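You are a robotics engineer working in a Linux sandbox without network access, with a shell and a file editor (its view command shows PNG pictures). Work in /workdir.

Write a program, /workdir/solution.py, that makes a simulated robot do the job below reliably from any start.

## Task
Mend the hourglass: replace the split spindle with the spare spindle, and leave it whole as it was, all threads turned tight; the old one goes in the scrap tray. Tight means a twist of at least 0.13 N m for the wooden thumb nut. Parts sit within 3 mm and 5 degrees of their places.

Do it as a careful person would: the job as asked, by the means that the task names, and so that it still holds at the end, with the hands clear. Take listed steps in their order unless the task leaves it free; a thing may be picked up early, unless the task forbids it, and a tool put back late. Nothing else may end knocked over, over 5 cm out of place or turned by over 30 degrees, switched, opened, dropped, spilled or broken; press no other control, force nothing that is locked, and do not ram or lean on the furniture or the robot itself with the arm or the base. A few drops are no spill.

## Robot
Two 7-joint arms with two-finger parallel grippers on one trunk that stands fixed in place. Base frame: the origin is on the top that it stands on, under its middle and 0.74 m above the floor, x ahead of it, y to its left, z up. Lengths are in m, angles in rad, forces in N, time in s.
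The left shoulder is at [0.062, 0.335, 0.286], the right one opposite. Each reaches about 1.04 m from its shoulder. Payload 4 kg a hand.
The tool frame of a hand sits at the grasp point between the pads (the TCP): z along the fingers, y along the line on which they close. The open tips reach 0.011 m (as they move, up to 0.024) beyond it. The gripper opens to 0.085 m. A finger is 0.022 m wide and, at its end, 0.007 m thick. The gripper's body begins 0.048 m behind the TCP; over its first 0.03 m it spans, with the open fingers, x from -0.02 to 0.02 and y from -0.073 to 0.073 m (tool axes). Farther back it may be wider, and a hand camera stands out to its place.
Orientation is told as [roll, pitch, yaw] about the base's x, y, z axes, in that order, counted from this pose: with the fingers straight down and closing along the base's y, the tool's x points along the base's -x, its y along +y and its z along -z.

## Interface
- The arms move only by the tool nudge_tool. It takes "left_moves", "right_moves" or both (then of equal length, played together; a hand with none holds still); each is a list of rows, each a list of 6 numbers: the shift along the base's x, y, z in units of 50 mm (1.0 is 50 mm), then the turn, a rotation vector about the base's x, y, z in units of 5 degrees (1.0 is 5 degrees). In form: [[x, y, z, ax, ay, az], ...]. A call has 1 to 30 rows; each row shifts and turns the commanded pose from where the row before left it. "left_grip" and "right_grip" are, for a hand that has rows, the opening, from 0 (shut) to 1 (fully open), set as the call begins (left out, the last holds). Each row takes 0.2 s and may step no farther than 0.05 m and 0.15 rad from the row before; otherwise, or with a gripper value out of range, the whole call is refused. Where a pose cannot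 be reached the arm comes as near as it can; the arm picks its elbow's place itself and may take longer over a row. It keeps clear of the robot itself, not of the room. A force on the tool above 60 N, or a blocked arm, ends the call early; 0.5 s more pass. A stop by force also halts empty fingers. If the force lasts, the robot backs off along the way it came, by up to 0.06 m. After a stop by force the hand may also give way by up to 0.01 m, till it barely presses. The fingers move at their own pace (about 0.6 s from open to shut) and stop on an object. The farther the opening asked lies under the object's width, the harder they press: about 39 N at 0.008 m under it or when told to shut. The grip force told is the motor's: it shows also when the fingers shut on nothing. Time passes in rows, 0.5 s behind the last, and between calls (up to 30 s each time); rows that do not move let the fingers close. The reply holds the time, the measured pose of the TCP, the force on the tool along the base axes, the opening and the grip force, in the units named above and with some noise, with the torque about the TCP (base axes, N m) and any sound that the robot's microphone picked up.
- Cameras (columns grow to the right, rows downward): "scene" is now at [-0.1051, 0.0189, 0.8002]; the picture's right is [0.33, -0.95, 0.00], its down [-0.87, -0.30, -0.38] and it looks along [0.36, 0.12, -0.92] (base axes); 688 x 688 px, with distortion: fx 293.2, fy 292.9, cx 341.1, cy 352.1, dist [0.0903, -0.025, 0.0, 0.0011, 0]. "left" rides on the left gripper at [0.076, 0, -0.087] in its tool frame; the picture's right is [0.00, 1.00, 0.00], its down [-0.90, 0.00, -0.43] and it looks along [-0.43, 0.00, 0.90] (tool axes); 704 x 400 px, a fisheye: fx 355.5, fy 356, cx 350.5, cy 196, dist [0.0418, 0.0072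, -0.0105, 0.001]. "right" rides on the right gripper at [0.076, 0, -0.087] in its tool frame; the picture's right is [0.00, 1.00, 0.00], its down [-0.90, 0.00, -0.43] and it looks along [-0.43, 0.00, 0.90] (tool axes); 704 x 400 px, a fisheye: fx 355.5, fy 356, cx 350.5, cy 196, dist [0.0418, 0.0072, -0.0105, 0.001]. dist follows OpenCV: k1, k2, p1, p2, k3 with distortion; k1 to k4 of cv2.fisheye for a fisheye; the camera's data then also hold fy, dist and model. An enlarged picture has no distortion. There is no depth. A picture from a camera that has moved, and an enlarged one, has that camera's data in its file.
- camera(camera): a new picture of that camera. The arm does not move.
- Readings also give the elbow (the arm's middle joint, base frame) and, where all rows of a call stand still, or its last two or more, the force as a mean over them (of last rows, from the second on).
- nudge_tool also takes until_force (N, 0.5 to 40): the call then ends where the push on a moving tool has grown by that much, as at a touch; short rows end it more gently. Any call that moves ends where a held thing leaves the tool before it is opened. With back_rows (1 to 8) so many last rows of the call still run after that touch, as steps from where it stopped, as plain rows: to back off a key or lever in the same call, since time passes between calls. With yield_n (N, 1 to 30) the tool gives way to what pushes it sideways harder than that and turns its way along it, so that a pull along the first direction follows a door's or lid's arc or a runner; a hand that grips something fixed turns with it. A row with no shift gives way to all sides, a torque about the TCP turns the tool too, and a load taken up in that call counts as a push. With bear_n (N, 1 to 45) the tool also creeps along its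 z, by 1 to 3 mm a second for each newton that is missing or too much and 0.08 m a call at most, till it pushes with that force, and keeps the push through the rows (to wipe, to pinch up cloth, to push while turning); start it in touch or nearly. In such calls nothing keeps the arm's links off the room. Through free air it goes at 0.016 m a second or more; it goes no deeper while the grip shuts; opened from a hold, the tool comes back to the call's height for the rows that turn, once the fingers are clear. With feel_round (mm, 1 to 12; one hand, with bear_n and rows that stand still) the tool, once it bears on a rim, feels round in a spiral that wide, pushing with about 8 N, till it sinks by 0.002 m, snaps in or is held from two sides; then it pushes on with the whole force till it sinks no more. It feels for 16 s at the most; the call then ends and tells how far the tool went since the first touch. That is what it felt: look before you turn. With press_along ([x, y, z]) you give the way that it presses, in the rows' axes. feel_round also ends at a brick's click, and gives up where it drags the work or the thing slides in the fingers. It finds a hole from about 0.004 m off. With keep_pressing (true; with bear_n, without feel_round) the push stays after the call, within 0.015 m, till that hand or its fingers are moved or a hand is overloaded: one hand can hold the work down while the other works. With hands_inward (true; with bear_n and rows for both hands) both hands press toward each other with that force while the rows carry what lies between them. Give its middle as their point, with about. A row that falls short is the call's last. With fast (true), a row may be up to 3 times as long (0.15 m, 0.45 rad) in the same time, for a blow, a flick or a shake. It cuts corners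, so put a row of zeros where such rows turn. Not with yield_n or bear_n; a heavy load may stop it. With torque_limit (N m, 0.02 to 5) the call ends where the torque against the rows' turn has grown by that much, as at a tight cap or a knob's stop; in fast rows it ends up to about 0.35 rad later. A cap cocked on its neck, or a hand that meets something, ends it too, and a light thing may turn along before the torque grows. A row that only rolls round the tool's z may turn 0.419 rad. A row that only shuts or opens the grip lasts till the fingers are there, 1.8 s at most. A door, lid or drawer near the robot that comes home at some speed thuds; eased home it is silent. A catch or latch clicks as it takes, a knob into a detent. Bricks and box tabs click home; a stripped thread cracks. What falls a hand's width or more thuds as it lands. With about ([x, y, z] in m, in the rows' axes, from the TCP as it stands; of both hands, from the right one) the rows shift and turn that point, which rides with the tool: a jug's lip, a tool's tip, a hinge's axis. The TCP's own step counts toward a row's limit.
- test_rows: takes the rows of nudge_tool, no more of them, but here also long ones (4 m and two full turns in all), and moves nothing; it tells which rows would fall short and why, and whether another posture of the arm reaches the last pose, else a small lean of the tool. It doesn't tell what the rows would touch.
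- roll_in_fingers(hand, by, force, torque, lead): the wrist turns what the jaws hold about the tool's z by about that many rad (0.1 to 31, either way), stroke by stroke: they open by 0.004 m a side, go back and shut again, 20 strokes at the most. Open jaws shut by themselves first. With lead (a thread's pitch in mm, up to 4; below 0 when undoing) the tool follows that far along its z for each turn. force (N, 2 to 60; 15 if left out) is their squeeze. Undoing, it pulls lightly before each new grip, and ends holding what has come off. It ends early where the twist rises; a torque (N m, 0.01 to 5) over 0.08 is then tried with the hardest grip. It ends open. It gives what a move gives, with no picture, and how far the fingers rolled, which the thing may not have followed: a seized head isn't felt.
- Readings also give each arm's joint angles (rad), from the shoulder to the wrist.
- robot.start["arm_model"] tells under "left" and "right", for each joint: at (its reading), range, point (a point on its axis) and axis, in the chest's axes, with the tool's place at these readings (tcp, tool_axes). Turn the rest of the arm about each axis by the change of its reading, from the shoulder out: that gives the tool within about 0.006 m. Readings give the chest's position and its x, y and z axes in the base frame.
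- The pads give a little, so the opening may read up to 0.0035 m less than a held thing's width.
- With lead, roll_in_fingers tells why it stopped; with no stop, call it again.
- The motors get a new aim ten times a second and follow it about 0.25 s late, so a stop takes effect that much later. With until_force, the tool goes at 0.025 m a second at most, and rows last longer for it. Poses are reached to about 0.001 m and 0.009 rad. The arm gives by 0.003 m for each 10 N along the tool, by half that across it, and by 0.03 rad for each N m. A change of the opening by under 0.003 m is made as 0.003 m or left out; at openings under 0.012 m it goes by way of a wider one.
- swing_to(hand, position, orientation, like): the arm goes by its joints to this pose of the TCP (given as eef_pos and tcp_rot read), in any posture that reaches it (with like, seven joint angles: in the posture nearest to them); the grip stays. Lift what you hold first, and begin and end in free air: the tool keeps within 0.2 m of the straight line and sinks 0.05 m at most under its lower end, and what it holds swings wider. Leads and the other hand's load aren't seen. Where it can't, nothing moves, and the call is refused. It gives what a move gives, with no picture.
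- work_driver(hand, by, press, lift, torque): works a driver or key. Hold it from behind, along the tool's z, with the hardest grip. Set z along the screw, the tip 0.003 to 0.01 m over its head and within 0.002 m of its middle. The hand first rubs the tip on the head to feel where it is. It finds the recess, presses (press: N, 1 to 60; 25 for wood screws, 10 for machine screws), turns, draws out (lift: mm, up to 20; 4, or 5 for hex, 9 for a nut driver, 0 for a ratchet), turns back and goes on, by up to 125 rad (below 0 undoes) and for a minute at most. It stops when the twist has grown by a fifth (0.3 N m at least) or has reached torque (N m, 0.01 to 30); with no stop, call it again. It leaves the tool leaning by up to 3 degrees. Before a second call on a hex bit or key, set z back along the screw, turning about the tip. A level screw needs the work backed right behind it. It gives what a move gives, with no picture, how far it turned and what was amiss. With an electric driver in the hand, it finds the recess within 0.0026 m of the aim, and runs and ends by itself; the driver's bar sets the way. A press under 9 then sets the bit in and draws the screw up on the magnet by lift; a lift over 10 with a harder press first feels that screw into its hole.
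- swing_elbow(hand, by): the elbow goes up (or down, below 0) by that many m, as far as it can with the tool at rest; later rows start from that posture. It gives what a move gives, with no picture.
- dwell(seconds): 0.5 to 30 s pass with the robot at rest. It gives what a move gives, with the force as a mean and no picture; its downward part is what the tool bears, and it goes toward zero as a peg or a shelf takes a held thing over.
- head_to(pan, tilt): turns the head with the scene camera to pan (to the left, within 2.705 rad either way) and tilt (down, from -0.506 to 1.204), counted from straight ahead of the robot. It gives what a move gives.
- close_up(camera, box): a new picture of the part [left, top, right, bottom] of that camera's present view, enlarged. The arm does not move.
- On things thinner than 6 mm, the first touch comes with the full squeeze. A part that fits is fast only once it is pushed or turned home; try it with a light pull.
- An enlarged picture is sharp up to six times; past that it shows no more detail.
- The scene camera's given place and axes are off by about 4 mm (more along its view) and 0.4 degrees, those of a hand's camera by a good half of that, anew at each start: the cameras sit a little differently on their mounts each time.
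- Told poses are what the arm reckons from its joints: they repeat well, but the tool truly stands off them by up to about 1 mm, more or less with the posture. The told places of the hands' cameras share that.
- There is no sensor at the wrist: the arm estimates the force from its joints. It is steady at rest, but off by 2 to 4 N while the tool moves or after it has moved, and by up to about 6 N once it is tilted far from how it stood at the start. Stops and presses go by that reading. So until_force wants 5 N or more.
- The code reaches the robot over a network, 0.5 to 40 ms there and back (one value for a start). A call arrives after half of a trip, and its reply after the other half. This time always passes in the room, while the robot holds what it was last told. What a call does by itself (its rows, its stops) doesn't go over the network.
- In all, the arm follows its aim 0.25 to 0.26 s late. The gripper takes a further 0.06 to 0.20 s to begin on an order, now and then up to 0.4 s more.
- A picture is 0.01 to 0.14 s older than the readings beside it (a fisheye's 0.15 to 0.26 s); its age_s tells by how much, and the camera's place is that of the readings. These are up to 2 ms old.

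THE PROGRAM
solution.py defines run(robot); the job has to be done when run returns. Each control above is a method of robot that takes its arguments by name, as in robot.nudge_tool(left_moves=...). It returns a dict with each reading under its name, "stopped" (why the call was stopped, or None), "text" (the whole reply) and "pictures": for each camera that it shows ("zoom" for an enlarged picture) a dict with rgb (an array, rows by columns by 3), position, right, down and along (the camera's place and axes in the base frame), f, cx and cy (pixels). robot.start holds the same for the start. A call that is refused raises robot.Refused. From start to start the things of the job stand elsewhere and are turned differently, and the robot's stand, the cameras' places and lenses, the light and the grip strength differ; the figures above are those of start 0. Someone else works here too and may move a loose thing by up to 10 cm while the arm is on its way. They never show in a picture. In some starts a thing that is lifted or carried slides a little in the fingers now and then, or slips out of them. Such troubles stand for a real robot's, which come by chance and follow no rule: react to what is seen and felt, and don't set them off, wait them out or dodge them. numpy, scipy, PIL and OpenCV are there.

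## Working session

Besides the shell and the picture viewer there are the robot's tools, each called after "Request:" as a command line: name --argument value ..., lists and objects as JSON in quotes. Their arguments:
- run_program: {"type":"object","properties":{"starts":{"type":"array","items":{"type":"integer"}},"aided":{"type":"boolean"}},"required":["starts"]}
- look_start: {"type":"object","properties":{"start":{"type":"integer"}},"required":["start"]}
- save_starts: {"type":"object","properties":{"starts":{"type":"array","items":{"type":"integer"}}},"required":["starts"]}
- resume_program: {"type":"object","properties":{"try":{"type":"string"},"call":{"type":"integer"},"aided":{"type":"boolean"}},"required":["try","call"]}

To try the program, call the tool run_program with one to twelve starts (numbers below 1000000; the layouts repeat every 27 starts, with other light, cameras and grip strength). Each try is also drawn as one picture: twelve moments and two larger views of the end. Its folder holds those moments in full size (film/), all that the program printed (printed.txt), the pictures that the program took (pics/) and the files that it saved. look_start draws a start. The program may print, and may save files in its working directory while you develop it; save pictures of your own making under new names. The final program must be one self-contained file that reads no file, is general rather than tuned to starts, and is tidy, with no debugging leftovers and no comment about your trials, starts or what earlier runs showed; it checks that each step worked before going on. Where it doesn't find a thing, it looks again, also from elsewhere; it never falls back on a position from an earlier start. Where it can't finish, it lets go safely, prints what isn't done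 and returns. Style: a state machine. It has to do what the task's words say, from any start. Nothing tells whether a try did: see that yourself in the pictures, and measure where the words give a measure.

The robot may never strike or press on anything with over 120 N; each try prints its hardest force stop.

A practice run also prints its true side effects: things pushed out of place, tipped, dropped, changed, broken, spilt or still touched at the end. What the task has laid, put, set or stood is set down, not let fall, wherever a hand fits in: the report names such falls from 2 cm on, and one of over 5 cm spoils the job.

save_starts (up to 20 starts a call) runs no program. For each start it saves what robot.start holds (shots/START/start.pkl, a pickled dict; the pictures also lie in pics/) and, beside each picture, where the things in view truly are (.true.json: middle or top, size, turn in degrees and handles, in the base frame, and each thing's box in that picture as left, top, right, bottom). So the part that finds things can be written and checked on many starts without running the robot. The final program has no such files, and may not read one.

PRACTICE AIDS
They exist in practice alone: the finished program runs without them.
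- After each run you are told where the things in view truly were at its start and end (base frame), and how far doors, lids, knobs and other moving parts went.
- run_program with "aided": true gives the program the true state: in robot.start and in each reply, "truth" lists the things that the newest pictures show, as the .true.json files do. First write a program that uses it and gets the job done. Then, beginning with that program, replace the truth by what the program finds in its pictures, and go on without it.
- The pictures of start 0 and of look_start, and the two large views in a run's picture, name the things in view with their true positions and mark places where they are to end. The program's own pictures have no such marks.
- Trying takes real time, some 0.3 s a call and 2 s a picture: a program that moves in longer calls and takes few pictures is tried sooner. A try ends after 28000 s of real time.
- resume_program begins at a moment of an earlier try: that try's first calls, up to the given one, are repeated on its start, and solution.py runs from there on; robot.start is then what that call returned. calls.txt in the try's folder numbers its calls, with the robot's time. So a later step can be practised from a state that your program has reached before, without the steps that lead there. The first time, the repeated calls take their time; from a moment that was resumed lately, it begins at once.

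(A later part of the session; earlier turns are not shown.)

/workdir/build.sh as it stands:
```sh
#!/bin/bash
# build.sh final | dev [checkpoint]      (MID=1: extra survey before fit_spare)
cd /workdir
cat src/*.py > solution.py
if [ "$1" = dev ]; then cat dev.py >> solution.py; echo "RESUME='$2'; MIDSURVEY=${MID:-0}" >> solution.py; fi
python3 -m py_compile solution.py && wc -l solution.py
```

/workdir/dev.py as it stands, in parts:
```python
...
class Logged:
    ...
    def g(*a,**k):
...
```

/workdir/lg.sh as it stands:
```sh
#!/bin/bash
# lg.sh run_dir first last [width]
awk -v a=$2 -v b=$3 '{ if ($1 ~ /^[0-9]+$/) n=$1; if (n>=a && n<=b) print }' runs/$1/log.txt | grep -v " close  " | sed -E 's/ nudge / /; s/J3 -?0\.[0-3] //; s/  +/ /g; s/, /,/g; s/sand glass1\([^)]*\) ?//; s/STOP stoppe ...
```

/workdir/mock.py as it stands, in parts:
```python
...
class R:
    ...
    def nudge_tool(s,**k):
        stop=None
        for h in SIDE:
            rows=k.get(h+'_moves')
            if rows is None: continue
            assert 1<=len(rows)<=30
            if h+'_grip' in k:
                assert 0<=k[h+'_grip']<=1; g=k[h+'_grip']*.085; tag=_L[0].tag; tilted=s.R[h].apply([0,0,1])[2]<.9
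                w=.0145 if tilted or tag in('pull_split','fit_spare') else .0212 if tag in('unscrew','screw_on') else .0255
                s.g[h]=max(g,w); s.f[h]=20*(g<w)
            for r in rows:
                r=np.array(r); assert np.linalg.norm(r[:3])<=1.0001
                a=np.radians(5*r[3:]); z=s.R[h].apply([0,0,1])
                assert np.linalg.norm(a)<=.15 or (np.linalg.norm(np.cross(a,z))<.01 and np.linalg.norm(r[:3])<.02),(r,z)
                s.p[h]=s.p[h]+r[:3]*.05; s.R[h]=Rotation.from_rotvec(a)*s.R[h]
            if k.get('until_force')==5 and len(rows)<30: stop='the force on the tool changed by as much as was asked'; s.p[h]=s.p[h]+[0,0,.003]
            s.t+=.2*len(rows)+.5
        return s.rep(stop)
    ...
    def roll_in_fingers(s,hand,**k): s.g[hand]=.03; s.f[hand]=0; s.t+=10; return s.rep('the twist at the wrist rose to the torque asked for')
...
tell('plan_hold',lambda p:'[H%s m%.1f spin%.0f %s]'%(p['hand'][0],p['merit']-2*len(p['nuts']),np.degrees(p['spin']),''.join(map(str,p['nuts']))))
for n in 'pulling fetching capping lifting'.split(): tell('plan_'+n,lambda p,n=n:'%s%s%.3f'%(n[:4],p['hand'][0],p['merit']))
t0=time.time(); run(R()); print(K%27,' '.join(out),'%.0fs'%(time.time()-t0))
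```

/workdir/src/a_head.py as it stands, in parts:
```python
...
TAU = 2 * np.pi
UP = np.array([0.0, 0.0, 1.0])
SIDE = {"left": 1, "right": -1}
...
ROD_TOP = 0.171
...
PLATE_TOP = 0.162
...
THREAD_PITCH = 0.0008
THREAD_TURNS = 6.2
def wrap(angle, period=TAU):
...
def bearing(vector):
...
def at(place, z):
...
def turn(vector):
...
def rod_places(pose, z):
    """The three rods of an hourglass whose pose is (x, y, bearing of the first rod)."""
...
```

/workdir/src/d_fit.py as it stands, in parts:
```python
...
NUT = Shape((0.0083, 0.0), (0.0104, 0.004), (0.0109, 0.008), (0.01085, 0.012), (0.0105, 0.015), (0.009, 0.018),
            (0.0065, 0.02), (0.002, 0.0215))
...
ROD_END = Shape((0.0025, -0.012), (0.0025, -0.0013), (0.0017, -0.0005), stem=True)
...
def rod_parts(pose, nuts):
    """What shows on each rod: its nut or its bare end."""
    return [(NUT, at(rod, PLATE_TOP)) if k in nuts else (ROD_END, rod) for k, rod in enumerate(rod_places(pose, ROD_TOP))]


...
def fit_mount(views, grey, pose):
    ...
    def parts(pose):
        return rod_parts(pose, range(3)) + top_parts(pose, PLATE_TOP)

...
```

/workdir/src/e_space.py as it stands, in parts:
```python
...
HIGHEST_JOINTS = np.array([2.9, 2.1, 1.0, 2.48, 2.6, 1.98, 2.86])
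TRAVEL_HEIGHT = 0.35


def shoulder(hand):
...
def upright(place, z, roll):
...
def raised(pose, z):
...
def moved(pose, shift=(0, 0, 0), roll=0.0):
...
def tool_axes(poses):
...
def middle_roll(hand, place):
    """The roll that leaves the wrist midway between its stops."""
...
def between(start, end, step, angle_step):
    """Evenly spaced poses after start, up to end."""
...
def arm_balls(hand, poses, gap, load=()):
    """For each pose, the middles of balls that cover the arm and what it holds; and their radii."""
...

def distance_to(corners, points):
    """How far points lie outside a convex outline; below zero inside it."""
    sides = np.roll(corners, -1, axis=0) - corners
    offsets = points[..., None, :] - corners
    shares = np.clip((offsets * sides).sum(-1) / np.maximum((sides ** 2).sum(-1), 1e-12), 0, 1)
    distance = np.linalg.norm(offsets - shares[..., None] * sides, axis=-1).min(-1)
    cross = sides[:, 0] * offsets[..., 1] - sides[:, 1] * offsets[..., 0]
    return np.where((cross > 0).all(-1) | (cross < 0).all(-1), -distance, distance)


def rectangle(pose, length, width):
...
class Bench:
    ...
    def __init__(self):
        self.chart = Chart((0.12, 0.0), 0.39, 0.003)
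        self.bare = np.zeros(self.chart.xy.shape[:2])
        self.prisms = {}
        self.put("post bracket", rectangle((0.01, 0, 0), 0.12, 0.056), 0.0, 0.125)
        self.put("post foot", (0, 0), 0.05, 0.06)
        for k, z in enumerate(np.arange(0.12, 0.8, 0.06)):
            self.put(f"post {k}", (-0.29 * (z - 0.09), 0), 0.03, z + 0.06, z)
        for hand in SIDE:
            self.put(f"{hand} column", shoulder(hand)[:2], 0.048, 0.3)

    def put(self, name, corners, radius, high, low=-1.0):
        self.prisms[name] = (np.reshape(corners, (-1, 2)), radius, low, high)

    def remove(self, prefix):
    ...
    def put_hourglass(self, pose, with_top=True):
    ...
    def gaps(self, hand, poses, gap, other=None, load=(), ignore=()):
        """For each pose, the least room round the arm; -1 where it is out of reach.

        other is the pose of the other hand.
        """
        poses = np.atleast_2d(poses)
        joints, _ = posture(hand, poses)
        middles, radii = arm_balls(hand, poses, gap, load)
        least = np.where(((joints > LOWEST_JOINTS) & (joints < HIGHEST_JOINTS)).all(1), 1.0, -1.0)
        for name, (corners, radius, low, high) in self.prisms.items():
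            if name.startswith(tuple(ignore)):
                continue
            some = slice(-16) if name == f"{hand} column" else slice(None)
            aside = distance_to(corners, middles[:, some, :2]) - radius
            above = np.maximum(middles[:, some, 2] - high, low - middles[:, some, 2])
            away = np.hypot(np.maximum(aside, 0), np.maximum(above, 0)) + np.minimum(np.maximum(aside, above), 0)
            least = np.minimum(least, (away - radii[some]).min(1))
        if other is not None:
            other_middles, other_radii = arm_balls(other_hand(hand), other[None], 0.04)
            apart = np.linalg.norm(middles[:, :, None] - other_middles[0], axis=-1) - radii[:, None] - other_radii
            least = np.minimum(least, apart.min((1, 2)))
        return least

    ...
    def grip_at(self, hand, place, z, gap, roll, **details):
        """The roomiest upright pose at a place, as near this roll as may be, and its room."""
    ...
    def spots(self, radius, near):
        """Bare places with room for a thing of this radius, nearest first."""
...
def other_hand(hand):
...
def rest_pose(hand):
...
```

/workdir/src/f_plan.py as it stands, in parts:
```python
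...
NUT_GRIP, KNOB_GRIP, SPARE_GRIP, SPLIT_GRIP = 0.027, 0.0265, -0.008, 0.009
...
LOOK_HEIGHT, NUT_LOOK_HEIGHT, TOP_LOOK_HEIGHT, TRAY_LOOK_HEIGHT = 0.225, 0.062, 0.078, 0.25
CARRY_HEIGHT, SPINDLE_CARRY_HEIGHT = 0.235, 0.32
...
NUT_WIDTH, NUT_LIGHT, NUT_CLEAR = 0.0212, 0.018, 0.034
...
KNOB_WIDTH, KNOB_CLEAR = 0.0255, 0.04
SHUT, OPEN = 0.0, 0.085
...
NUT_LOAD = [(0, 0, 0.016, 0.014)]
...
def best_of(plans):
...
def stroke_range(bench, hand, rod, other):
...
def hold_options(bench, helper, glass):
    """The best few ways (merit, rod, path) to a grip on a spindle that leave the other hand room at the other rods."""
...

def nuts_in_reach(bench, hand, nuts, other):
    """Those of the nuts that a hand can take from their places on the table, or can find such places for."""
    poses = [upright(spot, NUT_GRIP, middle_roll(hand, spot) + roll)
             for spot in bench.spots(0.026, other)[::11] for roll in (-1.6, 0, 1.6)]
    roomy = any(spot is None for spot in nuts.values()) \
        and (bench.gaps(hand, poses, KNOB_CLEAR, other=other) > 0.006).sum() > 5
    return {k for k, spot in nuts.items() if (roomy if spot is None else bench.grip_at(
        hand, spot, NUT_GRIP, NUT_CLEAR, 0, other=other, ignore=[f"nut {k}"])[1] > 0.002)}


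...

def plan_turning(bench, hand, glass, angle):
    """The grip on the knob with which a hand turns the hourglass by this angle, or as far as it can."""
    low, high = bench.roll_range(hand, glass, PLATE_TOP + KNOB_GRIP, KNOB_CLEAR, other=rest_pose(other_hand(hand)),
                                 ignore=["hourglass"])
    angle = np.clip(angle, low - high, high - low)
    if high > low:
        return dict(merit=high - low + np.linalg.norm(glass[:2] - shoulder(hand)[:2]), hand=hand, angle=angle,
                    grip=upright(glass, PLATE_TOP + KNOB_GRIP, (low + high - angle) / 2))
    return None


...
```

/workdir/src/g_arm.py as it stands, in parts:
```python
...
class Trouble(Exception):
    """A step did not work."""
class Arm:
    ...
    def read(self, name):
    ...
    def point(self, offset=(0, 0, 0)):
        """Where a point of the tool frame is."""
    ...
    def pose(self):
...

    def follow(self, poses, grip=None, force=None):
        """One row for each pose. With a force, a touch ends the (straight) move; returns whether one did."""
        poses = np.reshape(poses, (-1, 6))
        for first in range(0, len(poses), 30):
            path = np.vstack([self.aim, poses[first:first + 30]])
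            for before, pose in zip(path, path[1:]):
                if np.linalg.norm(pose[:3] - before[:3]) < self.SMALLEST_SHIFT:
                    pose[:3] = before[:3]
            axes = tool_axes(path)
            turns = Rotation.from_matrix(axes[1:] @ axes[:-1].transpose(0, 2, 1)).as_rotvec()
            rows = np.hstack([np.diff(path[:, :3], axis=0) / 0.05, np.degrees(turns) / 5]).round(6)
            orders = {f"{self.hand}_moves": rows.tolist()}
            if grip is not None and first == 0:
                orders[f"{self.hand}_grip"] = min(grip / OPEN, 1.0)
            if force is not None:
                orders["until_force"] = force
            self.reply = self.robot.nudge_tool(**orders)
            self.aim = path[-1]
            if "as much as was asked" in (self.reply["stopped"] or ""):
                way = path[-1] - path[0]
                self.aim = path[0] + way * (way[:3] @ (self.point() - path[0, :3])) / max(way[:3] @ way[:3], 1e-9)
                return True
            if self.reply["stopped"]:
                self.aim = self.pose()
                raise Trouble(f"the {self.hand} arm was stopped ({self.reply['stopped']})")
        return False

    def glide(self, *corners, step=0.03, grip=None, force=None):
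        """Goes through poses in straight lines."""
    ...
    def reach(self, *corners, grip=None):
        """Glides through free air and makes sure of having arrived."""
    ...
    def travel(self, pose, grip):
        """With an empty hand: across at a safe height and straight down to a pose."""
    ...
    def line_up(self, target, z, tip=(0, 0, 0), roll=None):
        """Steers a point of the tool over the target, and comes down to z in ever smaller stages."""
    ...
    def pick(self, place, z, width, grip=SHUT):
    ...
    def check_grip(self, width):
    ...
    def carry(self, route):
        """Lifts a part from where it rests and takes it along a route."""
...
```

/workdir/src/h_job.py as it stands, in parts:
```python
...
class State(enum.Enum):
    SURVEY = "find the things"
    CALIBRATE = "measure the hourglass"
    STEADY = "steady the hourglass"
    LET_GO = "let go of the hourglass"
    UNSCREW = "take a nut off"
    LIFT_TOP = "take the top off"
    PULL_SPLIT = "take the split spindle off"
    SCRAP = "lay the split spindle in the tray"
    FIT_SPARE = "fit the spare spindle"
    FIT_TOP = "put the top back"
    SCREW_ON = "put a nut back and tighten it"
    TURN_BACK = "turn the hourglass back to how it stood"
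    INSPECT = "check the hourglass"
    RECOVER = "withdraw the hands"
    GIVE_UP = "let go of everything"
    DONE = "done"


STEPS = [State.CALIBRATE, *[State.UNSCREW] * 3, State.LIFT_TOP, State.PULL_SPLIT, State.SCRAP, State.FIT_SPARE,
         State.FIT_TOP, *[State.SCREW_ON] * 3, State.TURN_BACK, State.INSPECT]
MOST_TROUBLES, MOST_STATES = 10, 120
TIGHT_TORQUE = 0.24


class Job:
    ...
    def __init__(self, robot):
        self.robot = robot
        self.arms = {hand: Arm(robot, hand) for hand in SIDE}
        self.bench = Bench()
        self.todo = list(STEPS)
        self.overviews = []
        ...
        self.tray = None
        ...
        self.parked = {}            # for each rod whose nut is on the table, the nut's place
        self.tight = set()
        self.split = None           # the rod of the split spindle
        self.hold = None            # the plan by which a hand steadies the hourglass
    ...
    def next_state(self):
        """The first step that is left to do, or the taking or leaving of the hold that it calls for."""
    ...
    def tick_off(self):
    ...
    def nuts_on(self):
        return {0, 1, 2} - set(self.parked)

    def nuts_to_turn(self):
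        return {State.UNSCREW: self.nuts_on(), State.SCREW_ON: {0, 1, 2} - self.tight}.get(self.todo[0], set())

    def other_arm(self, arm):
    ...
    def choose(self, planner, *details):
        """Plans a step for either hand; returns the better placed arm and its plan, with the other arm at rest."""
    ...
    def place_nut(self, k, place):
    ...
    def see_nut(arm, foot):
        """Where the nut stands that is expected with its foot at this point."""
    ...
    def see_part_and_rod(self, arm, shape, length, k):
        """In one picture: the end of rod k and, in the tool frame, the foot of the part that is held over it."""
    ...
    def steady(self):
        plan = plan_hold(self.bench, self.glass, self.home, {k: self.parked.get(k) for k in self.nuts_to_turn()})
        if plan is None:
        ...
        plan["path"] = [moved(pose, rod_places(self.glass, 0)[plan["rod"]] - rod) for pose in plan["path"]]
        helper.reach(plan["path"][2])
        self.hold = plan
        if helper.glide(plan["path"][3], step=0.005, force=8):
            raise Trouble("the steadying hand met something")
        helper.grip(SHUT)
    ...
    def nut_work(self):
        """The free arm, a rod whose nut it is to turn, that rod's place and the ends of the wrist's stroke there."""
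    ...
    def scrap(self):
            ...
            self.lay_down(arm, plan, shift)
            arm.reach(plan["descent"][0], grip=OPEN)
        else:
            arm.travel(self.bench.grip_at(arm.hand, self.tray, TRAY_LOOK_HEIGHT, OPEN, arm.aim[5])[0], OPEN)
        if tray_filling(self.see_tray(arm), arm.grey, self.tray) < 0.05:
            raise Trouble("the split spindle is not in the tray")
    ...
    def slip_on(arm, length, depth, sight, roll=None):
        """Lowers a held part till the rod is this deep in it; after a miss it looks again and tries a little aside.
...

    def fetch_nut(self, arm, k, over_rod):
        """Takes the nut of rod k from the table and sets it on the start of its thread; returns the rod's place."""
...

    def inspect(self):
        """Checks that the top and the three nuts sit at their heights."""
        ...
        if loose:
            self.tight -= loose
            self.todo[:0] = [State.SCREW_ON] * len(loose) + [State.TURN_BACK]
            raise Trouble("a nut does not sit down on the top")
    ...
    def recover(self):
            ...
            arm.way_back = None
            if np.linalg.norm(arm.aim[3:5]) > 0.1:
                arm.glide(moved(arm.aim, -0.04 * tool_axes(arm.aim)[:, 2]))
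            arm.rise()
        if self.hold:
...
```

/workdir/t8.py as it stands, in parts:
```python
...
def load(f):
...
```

```bash
cd /workdir; cat > gaps.py <<'E'
import glob,sys,re
exec(''.join(open(f).read() for f in sorted(glob.glob('src/[a-f]_*.py'))))
def pose_of(p,r):
    A=Rotation.from_euler('xyz',np.radians(r)).as_matrix()@np.diag([-1.,1,-1]); hg=np.cross(UP,-A[:,2]); n=np.linalg.norm(hg); l=hg*np.arctan2(n,-A[2,2])/max(n,1e-9)
    return np.array([*(np.array(p)/1000),*l[:2],bearing(turn(l).T@A[:,0])])
for run in sorted(glob.glob('runs/'+sys.argv[1])):
    P={}; G={}; out=[]
    for l in open(run+'/log.txt'):
        m=re.match(r'(\d+) t\d+ \w+ ([lr]) n\d+ (\[.*?\]) r(\[.*?\]) .*? g([\d.]+)/',l)
        if not m: continue
        h={'l':'left','r':'right'}[m.group(2)]; P[h]=pose_of(eval(m.group(3)),eval(m.group(4))); G[h]=float(m.group(5))/1000; o=other_hand(h)
        if o not in P: continue
        a,ra=arm_balls(h,P[h][None],G[h]); b,rb=arm_balls(o,P[o][None],G[o])
        d=np.linalg.norm(a[0][:,None]-b[0],axis=-1)-ra[:,None]-rb; i,j=np.unravel_index(d.argmin(),d.shape)
        c=np.hypot(np.linalg.norm(a[0][:,:2]-shoulder(o)[:2],axis=1),np.maximum(a[0][:,2]-.2857,0))-ra
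        own=np.hypot(np.linalg.norm(a[0][:-16,:2]-shoulder(h)[:2],axis=1),np.maximum(a[0][:-16,2]-.2857,0))-ra[:-16]
        out.append((round(d.min()*1000),round(c.min()*1000),round(own.min()*1000),m.group(1)+m.group(2),int(i),int(j),'B' if 'near the other' in l else ''))
    print(run[5:],'arm',[o for o in sorted(out)[:3]],'col',[o[1:4:2]+o[-1:] for o in sorted(out,key=lambda o:o[1])[:3]],'own',[o[2:4] for o in sorted(out,key=lambda o:o[2])[:1]],[o for o in out if o[-1]])
E
python3 gaps.py '01[47]*'; grep -n "^39 \|^13 " runs/017_start72/log.txt | cut -c1-120; python3 - <<'E'
import pickle,numpy as np
s=pickle.load(open('/workdir/shots/0/start.pkl','rb'))
for j in s['arm_model']['right']['joints'] if 'joints' in s['arm_model']['right'] else [s['arm_model']['right']]: print(j)
E
```

```text
014_start0 arm [(51, 315, 292, '42l', 8, 5, ''), (51, 315, 293, '43l', 8, 5, ''), (102, 314, 329, '41l', 2, 29, '')] col [(278, '29r', ''), (278, '30r', ''), (282, '32r', '')] own [(268, '3r')] []
014_start11 arm [(15, 272, 318, '47r', 8, 5, ''), (15, 272, 318, '48r', 8, 5, ''), (16, 272, 318, '46r', 8, 5, '')] col [(88, '202r', ''), (88, '203r', ''), (88, '204r', '')] own [(191, '173r')] []
014_start14 arm [(22, 305, 250, '49r', 8, 5, ''), (23, 306, 250, '47r', 8, 5, ''), (23, 306, 250, '53r', 8, 5, '')] col [(121, '107r', ''), (121, '108r', ''), (121, '109r', '')] own [(165, '73r')] []
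014_start15 arm [(21, 278, 288, '47r', 8, 5, ''), (22, 278, 287, '49r', 8, 5, ''), (22, 278, 287, '65r', 8, 5, '')] col [(141, '71r', ''), (141, '72r', ''), (141, '73r', '')] own [(219, '38l')] []
014_start20 arm [(19, 262, 533, '70r', 0, 0, ''), (20, 262, 530, '73r', 0, 0, ''), (20, 262, 532, '71r', 0, 0, '')] col [(80, '216r', ''), (80, '217r', ''), (82, '219r', '')] own [(118, '447l')] []
014_start23 arm [(-12, 574, 201, '288r', 14, 2, ''), (-12, 574, 201, '289r', 14, 2, ''), (-12, 574, 201, '290r', 14, 2, '')] col [(72, '221l', ''), (72, '223l', ''), (72, '224l', '')] own [(56, '118r')] []
014_start26 arm [(15, 396, 169, '48r', 8, 5, ''), (16, 396, 168, '52r', 8, 5, ''), (16, 396, 168, '60r', 8, 5, '')] col [(147, '14l', ''), (147, '15l', ''), (160, '11l', '')] own [(167, '59r')] []
014_start3 arm [(198, 254, 310, '14l', 6, 31, ''), (198, 254, 310, '15l', 6, 31, ''), (205, 260, 290, '8l', 13, 30, '')] col [(254, '14l', ''), (254, '15l', ''), (260, '8l', '')] own [(266, '26r')] []
017_start57 arm [(17, 70, 464, '261l', 21, 30, 'B'), (17, 70, 464, '262l', 21, 30, ''), (20, 76, 483, '247l', 0, 32, '')] col [(70, '261l', 'B'), (70, '262l', ''), (76, '246l', '')] own [(93, '270r')] [(17, 70, 464, '261l', 21, 30, 'B')]
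017_start72 arm [(14, 75, 429, '13l', 6, 31, ''), (14, 75, 429, '14l', 6, 31, ''), (14, 105, 440, '40l', 6, 32, '')] col [(75, '13l', ''), (75, '14l', ''), (105, '39l', '')] own [(108, '25r')] []
017_start76 arm [(14, 167, 371, '167r', 4, 35, ''), (16, 168, 366, '121r', 4, 35, ''), (19, 273, 353, '124l', 31, 4, '')] col [(79, '254l', ''), (79, '256l', ''), (79, '280l', '')] own [(195, '86r')] []
017_start79 arm [(19, 72, 465, '222l', 21, 30, 'B'), (19, 72, 465, '223l', 21, 30, ''), (23, 79, 483, '207l', 0, 32, '')] col [(72, '222l', 'B'), (72, '223l', ''), (79, '207l', '')] own [(95, '231r')] [(19, 72, 465, '222l', 21, 30, 'B')]
19:13 t33 nudge l n17 [58.0, -147.9, 225.2] r[0.2, 0.0, 89.6] F[1.2, 0.6, -0.3] Tz-0.09 g85.3/0 J3 0.4   | 
53:39 t108 nudge l n8 [55.7, -149.0, 281.5] r[-0.1, 0.0, 100.2] F[1.0, -0.7, 0.5] Tz0.1 g85.3/0 J3 -0.0   | 
{'at': [0.41312, 0.20089, -0.32515, 1.43431, 0.06301, 1.51756, 2.40698], 'range': [[-3.05433, 3.05433], [-2.19911, 2.19911], [-3.05433, 3.05433], [0.03491, 2.53073], [-3.05433, 3.05433], [-2.04204, 2.04204], [-3.05433, 3.05433]], 'point': [[0.06, -0.33, -0.1283], [0.0622, -0.3349, 0.0], [0.1032, -0.3239, 0.2062], [0.1373, -0.3023, 0.4127], [0.2874, -0.1579, 0.4019], [0.3657, -0.0868, 0.3962], [0.3654, -0.0867, 0.2288]], 'axis': [[0.0, 0.0, 1.0], [-0.4014, 0.9159, 0.0], [-0.1827, -0.0801, -0.9799], [-0.6671, 0.7423, 0.0637], [-0.7404, -0.67, 0.0539], [-0.671, 0.7415, 0.0008], [0.001, -0.0001, 1.0]], 'slides': [False, False, False, False, False, False, False], 'tcp': [0.3653, -0.0867, 0.0867], 'tool_axes': [[-1.0, -0.0009, 0.001], [-0.0009, 1.0, 0.0001], [-0.001, 0.0001, -1.0]]}
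```

```bash
cd /workdir; grep -h -o "STOP stopped in row [0-9]* ([a-z ]*): the t[^|\[]*" runs/01[0-4]*/log.txt | sed -E 's/row [0-9]+ \([a-z ]*\)//' | sort | uniq -c; grep -h -o "STOP stopped in row [0-9]* ([a-z ]*): the f[^|\[]*" runs/017*/log.txt | sed -E 's/row [0-9]+ \([a-z ]*\)//' | sort | uniq -c; for r in 57 76 79; do grep -o "base1([^)]*)" runs/017_start$r/log.txt | grep -v " t0)" | sort | uniq -c | head -5; done; ./lg.sh 017_start79 238 262 175 | sed "s/\['stops so far: [0-9]'\]//" | grep -v "^[0-9]* [lr] n1 "
```

```text
     16 STOP stopped in : the torque grew by the amount asked; the commanded pose is now the measured one 
     24 STOP stopped in : the force on the tool changed by as much as was asked; the commanded pose now lies on the row's line, as far along as the tool got 
 ~ find_hourglass 0.23 [160.0,-23.6,487.8]
 ~ find_tray 0.9 [107.0,-210.0,0.0]
 ~ find_spare 0.75 [100.0,142.0]
 ~ find_lying_top 1.0 [222.0,198.0]
 ~ find_lying_nut 0.55 [17.8,101.7]
 ~ find_lying_nut 0.49 [247.3,-149.5]
 ~ find_lying_nut 0.54 [234.9,90.0]
== fit_spare 238 t760
239 swing r n0 [99.4,142.1,349.3] r[-37.5] F[1.0,2.0,0.5] Tz0.0 g85.1/0 
240 r n9 [100.2,141.7,172.8] r[-37.5] F[1.5,2.1,-2.1] Tz0.06 g34.4/0 
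 ~ find_spare 0.68 [95.0,142.0]
 ~ match_outlines [0.88 0.88 0.88] 
 > see_spare [98.7,140.3] 
243 r n2 [99.0,140.6,173.1] r[-37.5] F[1.7,3.0,-1.6] Tz-0.08 g34.4/0 
244 r n6 [99.2,139.7,125.1] r[-37.5] F[-1.2,0.4,-1.2] Tz0.04 g34.4/0 
245 r n2 [98.2,140.8,122.9] r[-37.5] F[-1.3,0.0,-1.1] Tz-0.14 g34.4/0 
246 r n2 [98.1,140.8,121.8] r[-37.5] F[-0.7,1.6,-1.2] Tz0.06 g34.4/0 
247 r n2 [99.1,140.0,120.9] r[-37.5] F[-0.3,0.6,-1.8] Tz0.06 g34.4/0 
248 r n2 [99.1,139.7,119.9] r[-37.5] F[0.1,-0.1,-1.1] Tz0.09 g34.4/0 
 > line_up miss [ 0.42 -0.6 ] tip [0 0 0] aim off [ 0.6 -0.6 -0.1]
249 r n2 [99.1,140.6,119.6] r[-37.5] F[0.6,-0.2,-0.7] Tz0.12 g14.4/32  | spare1(99,141,68 y-90 t0)
250 r n8 [99.1,140.6,140.0] r[-37.5] F[0.1,2.8,-2.1] Tz-0.2 g14.4/32 uf=12  | spare1(99,141,88 y-90 t0)
251 r n13 [122.7,-1.3,319.8] r[-32.0] F[0.3,0.7,-1.0] Tz-0.04 g14.4/32  | spare1(122,-1,268 y-85 t0)
252 r n2 [122.6,-0.9,319.6] r[-32.0] F[0.4,0.9,-1.1] Tz-0.04 g14.4/32 
 ~ match_outlines [0.88] 
 ~ match_outlines [1.] 
 > see_part_and_rod [121.2,0.0] [0.1,0.2,112.0] 
255 r n2 [120.8,-0.4,320.1] r[-32.0] F[-0.3,2.3,-1.2] Tz-0.04 g14.4/32  | spare1(120,0,268 y-85 t0)
256 r n4 [120.7,-0.0,292.9] r[-32.0] F[0.4,1.1,-0.3] Tz0.01 g14.4/32  | spare1(120,0,241 y-85 t0)
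257 r n2 [120.7,0.2,288.1] r[-32.0] F[1.9,1.9,0.0] Tz0.02 g14.4/32  | spare1(120,0,236 y-85 t0)
 > line_up miss [-0.25 0.24] tip [1.00e-01 2.00e-01 1.12e+02] aim off [0.1 0.2 0.1]
258 r n18 [120.9,0.2,270.1] r[-32.0] F[-0.1,2.0,0.1] Tz0.03 g14.4/32 uf=5  | spare1(120,0,218 y-85 t0)
259 r n25 [120.6,-0.3,155.0] r[-32.0] F[-0.4,0.9,-1.3] Tz0.03 g14.4/32 uf=10  | base1(160,-25,86 y-122 t0) spare1(120,0,103 y-85 t0)
260 r n25 [120.9,-0.1,138.8] r[-32.0] F[0.8,1.7,-0.6] Tz-0.04 g14.4/32 uf=5 STOP18 force | spare1(121,0,87 y-85 t0)
261 r n2 [120.9,-0.1,138.7] r[-32.0] F[0.6,1.9,-1.0] Tz-0.04 g28.4/0 
262 r n7 [120.9,0.4,225.2] r[-32.0] F[0.1,1.8,-1.9] Tz-0.04 g28.4/0 
== fit_top 262 t806
```

```bash
cd /workdir; cp -r src src_v2; python3 - <<'E'
import re
def sub(f,a,b,n=1):
    s=open('src/'+f).read(); assert s.count(a)>=1,(f,a); 
    if n==1: assert s.count(a)==1,(f,a,s.count(a))
    open('src/'+f,'w').write(s.replace(a,b))
# ---- space
sub('e_space.py','''        for hand in SIDE:
            self.put(f"{hand} column", shoulder(hand)[:2], 0.048, 0.3)
''','''        for hand in SIDE:
            self.put(f"{hand} column", shoulder(hand)[:2], 0.048, 0.3)
        for k, x in enumerate(WALLS):
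            self.put(f"wall {k}", rectangle((x + np.sign(x), 0, 0), 2, 4), 0.0, 2.0)
''')
sub('e_space.py','''TRAVEL_HEIGHT = 0.35
''','''TRAVEL_HEIGHT = 0.35
WALLS = (-0.32, 0.56)       # a wall may stand behind either long edge of the table
''')
sub('e_space.py','''            apart = np.linalg.norm(middles[:, :, None] - other_middles[0], axis=-1) - radii[:, None] - other_radii
            least = np.minimum(least, apart.min((1, 2)))
''','''            column = [at(shoulder(other_hand(hand)), z) for z in np.arange(0, 0.28, 0.04)]
            other_middles = np.vstack([other_middles[0], column])
            other_radii = np.r_[other_radii[:-8], SHOULDER_ROOM, other_radii[-4:], np.full(7, SHOULDER_ROOM[0])]
            apart = np.linalg.norm(middles[:, :, None] - other_middles, axis=-1) - radii[:, None] - other_radii
            least = np.minimum(least, apart.min((1, 2)))
''')
sub('e_space.py','''WALLS = (''','''SHOULDER_ROOM = (0.078, 0.078, 0.078, 0.066)    # how far an arm keeps the other off its shoulder and upper arm
WALLS = (''')
# ---- plans
s=open('src/f_plan.py').read()
a=s.index('def nuts_in_reach'); b=s.index('def plan_turning')
s=s[:a]+'''def can_park(bench, hand, other):
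    """Whether a hand can reach bare places on the table."""
    poses = [upright(spot, NUT_GRIP, middle_roll(hand, spot) + roll)
             for spot in bench.spots(0.026, other)[::11] for roll in (-1.6, 0, 1.6)]
    return (bench.gaps(hand, poses, KNOB_CLEAR, other=other) > 0.006).sum() > 5


def plan_hold(bench, glass, home, nuts, parking):
    """How one hand steadies the hourglass by a spindle while the other turns the nuts of the other two rods.

    nuts are those still to be turned; with parking, they go onto the table. The plan's spin is the angle by which
    the hourglass has to be turned first; home is the bearing at which it belongs.
    """
    plans = []
    for twist in (0, 0.35, -0.35, 0.7, -0.7, 1.05):
        bench.put_hourglass(glass + [0, 0, twist])
        for helper in SIDE:
            for merit, rod, path in hold_options(bench, helper, glass + [0, 0, twist]):
                if parking and not can_park(bench, other_hand(helper), path[-1]):
                    continue
                for third in (0, 1, -1):
                    spin, served = wrap(twist + third * TAU / 3), nuts - {(rod - third) % 3}
                    bother = 0.4 * (abs(spin) > 0.1) + 0.2 * (abs(wrap(glass[2] + spin - home)) > 0.2)
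                    if served:
                        plans.append(dict(merit=merit + 2 * len(served) - bother, hand=helper, rod=rod, path=path,
                                          spin=spin, nuts=served))
        if plans:
            break
    bench.put_hourglass(glass)
    return best_of(plans)


'''+s[b:]
s+='''

def plan_setting(bench, hand, glass, k, spot):
    """The grip on a nut that stands on the table and the way to rod k."""
    other, rod = rest_pose(other_hand(hand)), rod_places(glass, 0)[k]
    low, high = stroke_range(bench, hand, rod, other)
    details = dict(other=other, ignore=[f"nut {k}"])
    grip, room = bench.grip_at(hand, spot, NUT_GRIP, NUT_CLEAR, middle_roll(hand, spot), **details)
    room = min(room, bench.room(hand, [raised(grip, CARRY_HEIGHT), grip], NUT_CLEAR, **details))
    for roll in (np.clip(grip[5], low + 0.3, high - 0.3), (low + high) / 2):
        route = room > 0 and high - low > 0.6 \\
            and bench.route(hand, grip, upright(rod, 0, roll), CARRY_HEIGHT, NUT_WIDTH, load=NUT_LOAD, **details)
        if route:
            return dict(merit=room + 0.001 * (high - low) - 0.002 * len(route), hand=hand, grip=grip, route=route)
    return None
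'''
open('src/f_plan.py','w').write(s)
# ---- fit
sub('d_fit.py','''    """What shows on each rod: its nut or its bare end."""
    return [(NUT, at(rod, PLATE_TOP)) if k in nuts else (ROD_END, rod) for k, rod in enumerate(rod_places(pose, ROD_TOP))]
''','''    """What shows on each rod: its bare end or its nut. nuts maps rods to the heights of their nuts' feet."""
    return [(NUT, at(rod, nuts[k])) if k in nuts else (ROD_END, rod) for k, rod in enumerate(rod_places(pose, ROD_TOP))]
''')
sub('d_fit.py','rod_parts(pose, range(3)) +','rod_parts(pose, dict.fromkeys(range(3), PLATE_TOP)) +')
# ---- arm
sub('g_arm.py','''    def follow(self, poses, grip=None, force=None):
        """One row for each pose. With a force, a touch ends the (straight) move; returns whether one did."""''','''    def follow(self, poses, grip=None, force=None, torque=None):
        """One row for each pose. A force or a torque, if given, ends the (straight) move; returns whether it did."""''')
sub('g_arm.py','''                orders["until_force"] = force
''','''                orders["until_force"] = force
            if torque is not None:
                orders["torque_limit"] = torque
''')
sub('g_arm.py','''            if "as much as was asked" in (self.reply["stopped"] or ""):
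                way = path[-1] - path[0]
                self.aim = path[0] + way * (way[:3] @ (self.point() - path[0, :3])) / max(way[:3] @ way[:3], 1e-9)
''','''            if " asked" in (self.reply["stopped"] or ""):
                way = path[-1] - path[0]
                self.aim = path[0] + way * (way @ (self.pose() - path[0])) / max(way @ way, 1e-9)
''')
# ---- job
sub('h_job.py','''    SCREW_ON = "put a nut back and tighten it"
''','''    SET_NUT = "set a nut on its rod"
    SCREW_ON = "screw a nut tight"
''')
sub('h_job.py','State.FIT_TOP, *[State.SCREW_ON] * 3,','State.FIT_TOP, *[State.SET_NUT] * 3, *[State.SCREW_ON] * 3,')
sub('h_job.py','''        self.tight = set()
''','''        self.slack = {}             # for each nut that is back on its rod but not tight, the turns that it lacks
''')
sub('h_job.py','''        return {0, 1, 2} - set(self.parked)

    def nuts_to_turn(self):
        return {State.UNSCREW: self.nuts_on(), State.SCREW_ON: {0, 1, 2} - self.tight}.get(self.todo[0], set())
''','''        """For each rod that bears its nut, the height of the nut's foot."""
        return {k: PLATE_TOP + THREAD_PITCH * self.slack.get(k, 0) for k in range(3) if k not in self.parked}

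    def nuts_to_turn(self):
        return set({State.UNSCREW: self.nuts_on(), State.SCREW_ON: self.slack}.get(self.todo[0], ()))
''')
sub('h_job.py','''self.home, {k: self.parked.get(k) for k in self.nuts_to_turn()})''','''self.home, self.nuts_to_turn(), self.todo[0] is State.UNSCREW)''')
sub('h_job.py','''        helper.reach(plan["path"][2])
        self.hold = plan
''','''        self.hold = plan
        helper.reach(plan["path"][2])
''')
sub('h_job.py','''            arm.reach(plan["descent"][0], grip=OPEN)
        else:
            arm.travel(self.bench.grip_at(arm.hand, self.tray, TRAY_LOOK_HEIGHT, OPEN, arm.aim[5])[0], OPEN)
''','''        over_tray, _ = self.bench.grip_at(arm.hand, self.tray, TRAY_LOOK_HEIGHT, OPEN, arm.aim[5],
                                          other=self.other_arm(arm).aim)
        arm.travel(over_tray, OPEN)
''')
s=open('src/h_job.py').read()
a=s.index('    def fetch_nut'); b=s.index('    def inspect')
s=s[:a]+'''    def set_nut(self):
        k = min(self.parked)
        arm, plan = self.choose(plan_setting, k, self.parked[k])
        arm.travel(raised(plan["grip"], NUT_LOOK_HEIGHT), NUT_CLEAR)
        self.place_nut(k, self.see_nut(arm, at(self.parked[k], 0.0)))
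        arm.pick(self.parked[k], NUT_GRIP, NUT_WIDTH)
        arm.carry(plan["route"])
        self.slip_on(arm, NUT_GRIP, 0.002, lambda length: self.see_part_and_rod(arm, NUT, length, k))
        arm.way_back = None
        self.bench.remove(f"nut {k}")
        del self.parked[k]
        self.slack[k] = THREAD_TURNS
        self.tick_off()
        arm.grip(NUT_CLEAR)
        arm.reach(raised(arm.aim, LOOK_HEIGHT))
        self.see_nut(arm, rod_places(self.glass, self.nuts_on()[k])[k])
        return self.next_state()

    def screw_on(self):
        arm, k, rod, low, high = self.nut_work()
        arm.travel(upright(rod, LOOK_HEIGHT, high), NUT_CLEAR)
        foot = self.see_nut(arm, at(rod, self.nuts_on()[k]))
        arm.line_up(foot, foot[2] + NUT_GRIP)
        seat, free_turns = raised(arm.aim, PLATE_TOP + NUT_GRIP), self.slack[k] - LAST_TURNS
        strokes = int(np.ceil(free_turns * TAU / (high - low) - 0.01))
        for _ in range(strokes):
            self.slack[k] -= free_turns / strokes
            sunk = moved(seat, self.slack[k] * THREAD_PITCH * UP)
            arm.twist(moved(sunk, roll=-free_turns * TAU / strokes), NUT_LIGHT)
            arm.check_grip(NUT_WIDTH)
            arm.twist(sunk, NUT_CLEAR)
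        self.tighten(arm, seat, min(high - low, 4.5))
        del self.slack[k]
        self.tick_off()
        arm.grip(NUT_CLEAR)
        arm.reach(raised(arm.aim, LOOK_HEIGHT))
        return self.next_state()

    def tighten(self, arm, seat, angle):
        """Turns the nut on till the twist rises to the tightening torque, and tries it once more in a new grip."""
        for _ in range(int(THREAD_TURNS * TAU / angle) + 2):
            arm.reply = self.robot.roll_in_fingers(hand=arm.hand, by=angle, torque=TIGHT_TORQUE,
                                                   lead=THREAD_PITCH * 1000)
            arm.aim = arm.pose()
            arm.twist(upright(arm.aim, seat[2], seat[5]), NUT_CLEAR)
            arm.grip(SHUT)
            arm.check_grip(NUT_WIDTH)
            if arm.follow(between(arm.aim, moved(arm.aim, roll=-0.8), 1.0, 0.04), torque=TIGHT_TORQUE):
                return
            arm.twist(moved(arm.aim, roll=0.8), NUT_CLEAR)
        raise Trouble("the nut does not get tight")

'''+s[b:]
open('src/h_job.py','w').write(s)
sub('h_job.py','''            self.tight -= loose
''','''            self.slack = dict.fromkeys(loose, LAST_TURNS)
''')
sub('h_job.py','''TIGHT_TORQUE = 0.24
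''','''TIGHT_TORQUE = 0.24
LAST_TURNS = 0.6            # of a nut, made while feeling for its seat
''')
sub('h_job.py','''            if np.linalg.norm(arm.aim[3:5]) > 0.1:
                arm.glide(moved(arm.aim, -0.04 * tool_axes(arm.aim)[:, 2]))
''','')
E
sed -i "s/w=.0145 if tilted or tag in('pull_split','fit_spare') else .0212 if tag in('unscrew','screw_on')/w=.0145 if tilted or tag in('pull_split','fit_spare') else .0212 if tag in('unscrew','screw_on','set_nut')/; s/^            s.t+=.2\*len(rows)+.5/            if k.get('torque_limit'): stop='the torque grew by the amount asked'\n&/; s/'pulling fetching capping lifting'/'pulling fetching capping lifting setting'/" mock.py
cat >> mock.py <<'E'
E
cat > allmock.sh <<'E'
#!/bin/bash
export OMP_NUM_THREADS=1
printf '%s\n' "$@" | xargs -P2 -I{} sh -c 'python3 mock.py {} 2>&1 | grep -v "^end \|is mended" | uniq | tail -3 | cut -c1-330'
E
chmod +x allmock.sh; ./build.sh dev; ./allmock.sh 18 3 6 23 20 26 12 4
```

```text
1844 solution.py
Could not steady the hourglass: operands could not be broadcast together with shapes (18,38,46) (45,) .
Not done: take a nut off; take a nut off; take a nut off; take the top off; take the split spindle off; lay the split spindle in the tray; fit the spare spindle; put the top back; set a nut on its rod; set a nut on its rod; set a nut on its rod; screw a nut tight; screw a nut tight; screw a nut tight; turn the hourglass back to 
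18  4s
Could not steady the hourglass: operands could not be broadcast together with shapes (18,38,46) (45,) .
Not done: take a nut off; take a nut off; take a nut off; take the top off; take the split spindle off; lay the split spindle in the tray; fit the spare spindle; put the top back; set a nut on its rod; set a nut on its rod; set a nut on its rod; screw a nut tight; screw a nut tight; screw a nut tight; turn the hourglass back to 
6  5s
Could not steady the hourglass: operands could not be broadcast together with shapes (18,38,46) (45,) .
Not done: take a nut off; take a nut off; take a nut off; take the top off; take the split spindle off; lay the split spindle in the tray; fit the spare spindle; put the top back; set a nut on its rod; set a nut on its rod; set a nut on its rod; screw a nut tight; screw a nut tight; screw a nut tight; turn the hourglass back to 
23  5s
Could not steady the hourglass: operands could not be broadcast together with shapes (18,38,46) (45,) .
Not done: take a nut off; take a nut off; take a nut off; take the top off; take the split spindle off; lay the split spindle in the tray; fit the spare spindle; put the top back; set a nut on its rod; set a nut on its rod; set a nut on its rod; screw a nut tight; screw a nut tight; screw a nut tight; turn the hourglass back to 
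3  19s
Could not steady the hourglass: operands could not be broadcast together with shapes (18,38,46) (45,) .
Not done: take a nut off; take a nut off; take a nut off; take the top off; take the split spindle off; lay the split spindle in the tray; fit the spare spindle; put the top back; set a nut on its rod; set a nut on its rod; set a nut on its rod; screw a nut tight; screw a nut tight; screw a nut tight; turn the hourglass back to 
20  4s
Could not steady the hourglass: operands could not be broadcast together with shapes (18,38,46) (45,) .
Not done: take a nut off; take a nut off; take a nut off; take the top off; take the split spindle off; lay the split spindle in the tray; fit the spare spindle; put the top back; set a nut on its rod; set a nut on its rod; set a nut on its rod; screw a nut tight; screw a nut tight; screw a nut tight; turn the hourglass back to 
26  4s
Could not steady the hourglass: operands could not be broadcast together with shapes (18,38,46) (45,) .
Not done: take a nut off; take a nut off; take a nut off; take the top off; take the split spindle off; lay the split spindle in the tray; fit the spare spindle; put the top back; set a nut on its rod; set a nut on its rod; set a nut on its rod; screw a nut tight; screw a nut tight; screw a nut tight; turn the hourglass back to 
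12  5s
Could not steady the hourglass: operands could not be broadcast together with shapes (18,38,46) (45,) .
Not done: take a nut off; take a nut off; take a nut off; take the top off; take the split spindle off; lay the split spindle in the tray; fit the spare spindle; put the top back; set a nut on its rod; set a nut on its rod; set a nut on its rod; screw a nut tight; screw a nut tight; screw a nut tight; turn the hourglass back to 
4  6s
```

```bash
cd /workdir; cat > ed.py <<'E'
def sub(f,a,b,n=1):
    s=open('/workdir/src/'+f).read(); assert s.count(a)>=1,(f,a)
    if n==1: assert s.count(a)==1,(f,a,s.count(a))
    open('/workdir/src/'+f,'w').write(s.replace(a,b))
def cut(f,a,b,new):
    s=open('/workdir/src/'+f).read(); i=s.index(a); j=s.index(b,i) if b else len(s)
    open('/workdir/src/'+f,'w').write(s[:i]+new+s[j:])
E
python3 - <<'E'
from ed import *
cut('e_space.py','            other_middles, other_radii = arm_balls(','            apart =','''            other_middles, other_radii = guarded_balls(other_hand(hand), other)
''')
cut('e_space.py','SHOULDER_ROOM = ','WALLS = ','')
sub('e_space.py','''def distance_to(''','''def guarded_balls(hand, pose):
    """Balls that the other arm has to stay out of: the robot wants more room round the column and the shoulder."""
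    (middles,), radii = arm_balls(hand, pose[None], 0.04)
    column = np.linspace(at(shoulder(hand), 0), shoulder(hand), 8)[:-1]
    return np.vstack([middles, column]), np.r_[radii[:-8], 0.078, 0.078, 0.078, 0.066, radii[-4:], np.full(7, 0.078)]


def distance_to(''')
E
./build.sh dev; ./allmock.sh 18 3 6 23 20 26 12 4
```

```text
1847 solution.py
18 [Hr m0.6 spin20 01] [Hr m1.0 spin0 01] [Hr m0.6 spin120 2] [Hr m1.0 spin0 2] liftl-0.029 liftr-0.002 pulll0.076 pullr0.076 fetcl0.020 fetc:- capp:- cappr0.020 settl0.021 settr0.021 settl0.013 sett:- settl0.021 settr0.021 [Hr m1.1 spin0 02] [Hr m0.7 spin120 1] [Hr m1.1 spin0 1] 21s
Could not take the split spindle off: neither hand has room for it.
Not done: take the split spindle off; lay the split spindle in the tray; fit the spare spindle; put the top back; set a nut on its rod; set a nut on its rod; set a nut on its rod; screw a nut tight; screw a nut tight; screw a nut tight; turn the hourglass back to how it stood; check the hourglass.
3 [Hl m0.4 spin40 01] [Hl m0.8 spin0 01] [Hl m0.4 spin120 2] [Hl m0.8 spin0 2] liftl-0.035 liftr0.001 pull:- pull:- pull:- pull:- pull:- pull:- pull:- pull:- pull:- pull:- 27s
6 [Hr m1.4 spin0 12] [Hr m0.8 spin120 0] [Hr m1.2 spin0 0] liftl-0.211 liftr-0.130 pulll0.067 pullr0.076 fetcl0.012 fetc:- capp:- cappr0.020 settl0.021 settr0.021 settl0.018 sett:- settl0.019 sett:- [Hr m1.2 spin0 01] [Hr m1.0 spin-120 2] [Hr m1.4 spin0 2] 25s
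20 [Hl m1.9 spin0 01] [Hl m1.3 spin120 2] [Hl m1.7 spin0 2] liftl-0.051 liftr-0.052 pulll0.075 pull:- fetc:- fetcr0.001 cappl0.020 capp:- sett:- settr0.019 settl0.021 settr0.021 settl0.021 settr0.021 [Hl m1.7 spin0 01] [Hl m1.7 spin0 2] 19s
Could not fit the spare spindle: neither hand has room for it.
Not done: fit the spare spindle; put the top back; set a nut on its rod; set a nut on its rod; set a nut on its rod; screw a nut tight; screw a nut tight; screw a nut tight; turn the hourglass back to how it stood; check the hourglass.
23 [Hl m1.7 spin0 12] [Hl m0.9 spin120 0] [Hl m1.3 spin0 0] liftl-0.165 liftr-0.164 pulll0.075 pullr0.075 fetc:- fetc:- fetc:- fetc:- fetc:- fetc:- fetc:- fetc:- fetc:- fetc:- 47s
Could not set a nut on its rod: neither hand has room for it.
Not done: set a nut on its rod; screw a nut tight; screw a nut tight; screw a nut tight; turn the hourglass back to how it stood; check the hourglass.
26 [Hl m1.8 spin0 12] [Hl m1.2 spin120 0] [Hl m1.6 spin0 0] liftl-0.175 liftr-0.184 pull:- pullr0.075 fetcl-0.000 fetc:- cappl0.006 capp:- sett:- settr0.021 settl0.018 settr0.020 sett:- sett:- sett:- sett:- sett:- sett:- sett:- sett:- sett:- sett:- 22s
12 [Hl m1.9 spin0 01] [Hr m1.4 spin0 2] liftl-0.059 liftr-0.055 pulll0.051 pull:- fetc:- fetcr0.020 capp:- cappr0.020 sett:- settr0.021 sett:- settr0.021 settl0.017 settr0.020 [Hl m1.9 spin0 01] [Hr m1.4 spin0 2] 21s
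Could not set a nut on its rod: neither hand has room for it.
Not done: set a nut on its rod; set a nut on its rod; screw a nut tight; screw a nut tight; screw a nut tight; turn the hourglass back to how it stood; check the hourglass.
4 [Hl m1.8 spin0 01] [Hl m1.2 spin140 2] [Hl m1.6 spin0 2] lift:- liftr0.016 pulll0.075 pull:- fetc:- fetcr-0.001 capp:- cappr0.020 sett:- settr0.019 sett:- sett:- sett:- sett:- sett:- sett:- sett:- sett:- sett:- sett:- 20s
```

```bash
cd /workdir; export OMP_NUM_THREADS=1; sed -i 's/0.078, 0.078, 0.078, 0.066, radii\[-4:\], np.full(7, 0.078)/0.072, 0.072, 0.072, 0.063, radii[-4:], np.full(7, 0.072)/' src/e_space.py; cat dbg.py; cat t8.py | head -30; ls /tmp/mock/26 | grep SET; ls /tmp/mock/4 | grep SET
```

```text
def why(B,hand,corners,gap,**d):
    poses=along(corners); j,_=posture(hand,poses)
    bad=np.flatnonzero(~((j>LOWEST_JOINTS)&(j<HIGHEST_JOINTS)).all(0))
    if len(bad): return 'J%s %s %s'%(bad+1,j.min(0)[bad].round(2),j.max(0)[bad].round(2))
    P=B.prisms; r={}
    dd={k:v for k,v in d.items() if k!='other'}
    for n in P:
        B.prisms={n:P[n]}; r[n]=B.gaps(hand,poses,gap,**dd).min()
    B.prisms={}; r['other']=B.gaps(hand,poses,gap,**d).min(); B.prisms=P
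    n=min(r,key=r.get); return '%s %.3f'%(n,r[n])
def bench_for(s):
    v=View(s['zoom']); g=table_colour(v); T={t['name']:t for t in s['truth']}
    glass=np.array([*T['hourglass base']['centre'][:2],np.radians(T['hourglass base']['yaw']-90)])
    tray,_=find_tray(v,g,(0.12,0),0.38); spare,_=find_spare(v,g,(0.12,0),0.36,0.002)
    B=Bench(); B.bare=find_bare_table(v,g,B.chart)
    for i,h in enumerate(find_printed_sheets(v,g)): B.put_sheet(f'sheet {i}',h,glass)
    B.put('tray',rectangle(tray,*TRAY_SIZE[:2]),0,.03); B.put('spare',spare,.008,SPARE_TOP); B.put('spare block',spare,.04,.02)
    B.put_hourglass(glass,True)
    return B,glass,tray,spare
import glob,sys,pickle
exec(''.join(open(f).read() for f in sorted(glob.glob('src/[a-f]_*.py'))))
from ld import *
exec(open('dbg.py').read())
def load(f):
    d=pickle.load(open(f,'rb')); B=Bench(); B.__dict__.update(d['bench']); return d,B
def draw(B,v,extra=()):
    im=np.clip(B.chart.lay(v,0.0),0,255).astype(np.uint8); im[B.bare<=0]//=2; im=cv2.resize(im,None,fx=3,fy=3)
    px=lambda p:tuple(int(x) for x in ((np.array(p[:2])-B.chart.origin)/B.chart.step*3)[::-1])
    for n,(c,r,lo,hi) in B.prisms.items():
        if len(c)==1: cv2.circle(im,px(c[0]),int(r/B.chart.step*3),(255,255,0),1)
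        else: cv2.polylines(im,[np.array([px(p) for p in c])],True,(255,255,0),1)
    for p,col in extra: cv2.circle(im,px(p),3,col,-1)
    return im[::-1,::-1]
if __name__=='__main__':
    d,B=load('/tmp/mock/23/ck047_UNSCREW.pkl'); J=d['job']; h=other_hand(J['hold']['hand']); other=J['hold']['path'][-1]; print(J['hold'],J['parked'])
    k=min(J['hold']['nuts']-set(J['parked'])); rod=rod_places(J['glass'],0)[k]; lo,hi=stroke_range(B,h,rod,other); start=upright(rod,LOOK_HEIGHT,hi); print(lo,hi,middle_roll(h,rod))
    ex=[(other,(0,0,255)),(other[:3]-.3*tool_axes(other)[:,2],(0,0,255))]
    import collections; C=collections.Counter()
    for spot in B.spots(.026,start):
        end,room=B.grip_at(h,spot,NUT_GRIP,KNOB_CLEAR,start[5],other=other); ex.append((spot,(0,255,0) if room>.006 else (255,0,0)))
        if room>.006: p=carry_path(start,end,CARRY_HEIGHT); C[why(B,h,p[1:3],KNOB_WIDTH,other=other,load=NUT_LOAD)[:18]]+=1
    print(C); save('pics/a.png',[draw(B,View(layouts()[23]['zoom']),ex)],1)
ck246_SET_NUT.pkl
ck268_SET_NUT.pkl
ck289_SET_NUT.pkl
ck296_SET_NUT.pkl
ck301_SET_NUT.pkl
ck306_SET_NUT.pkl
ck311_SET_NUT.pkl
ck247_SET_NUT.pkl
ck268_SET_NUT.pkl
ck275_SET_NUT.pkl
ck280_SET_NUT.pkl
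ck285_SET_NUT.pkl
ck290_SET_NUT.pkl
```

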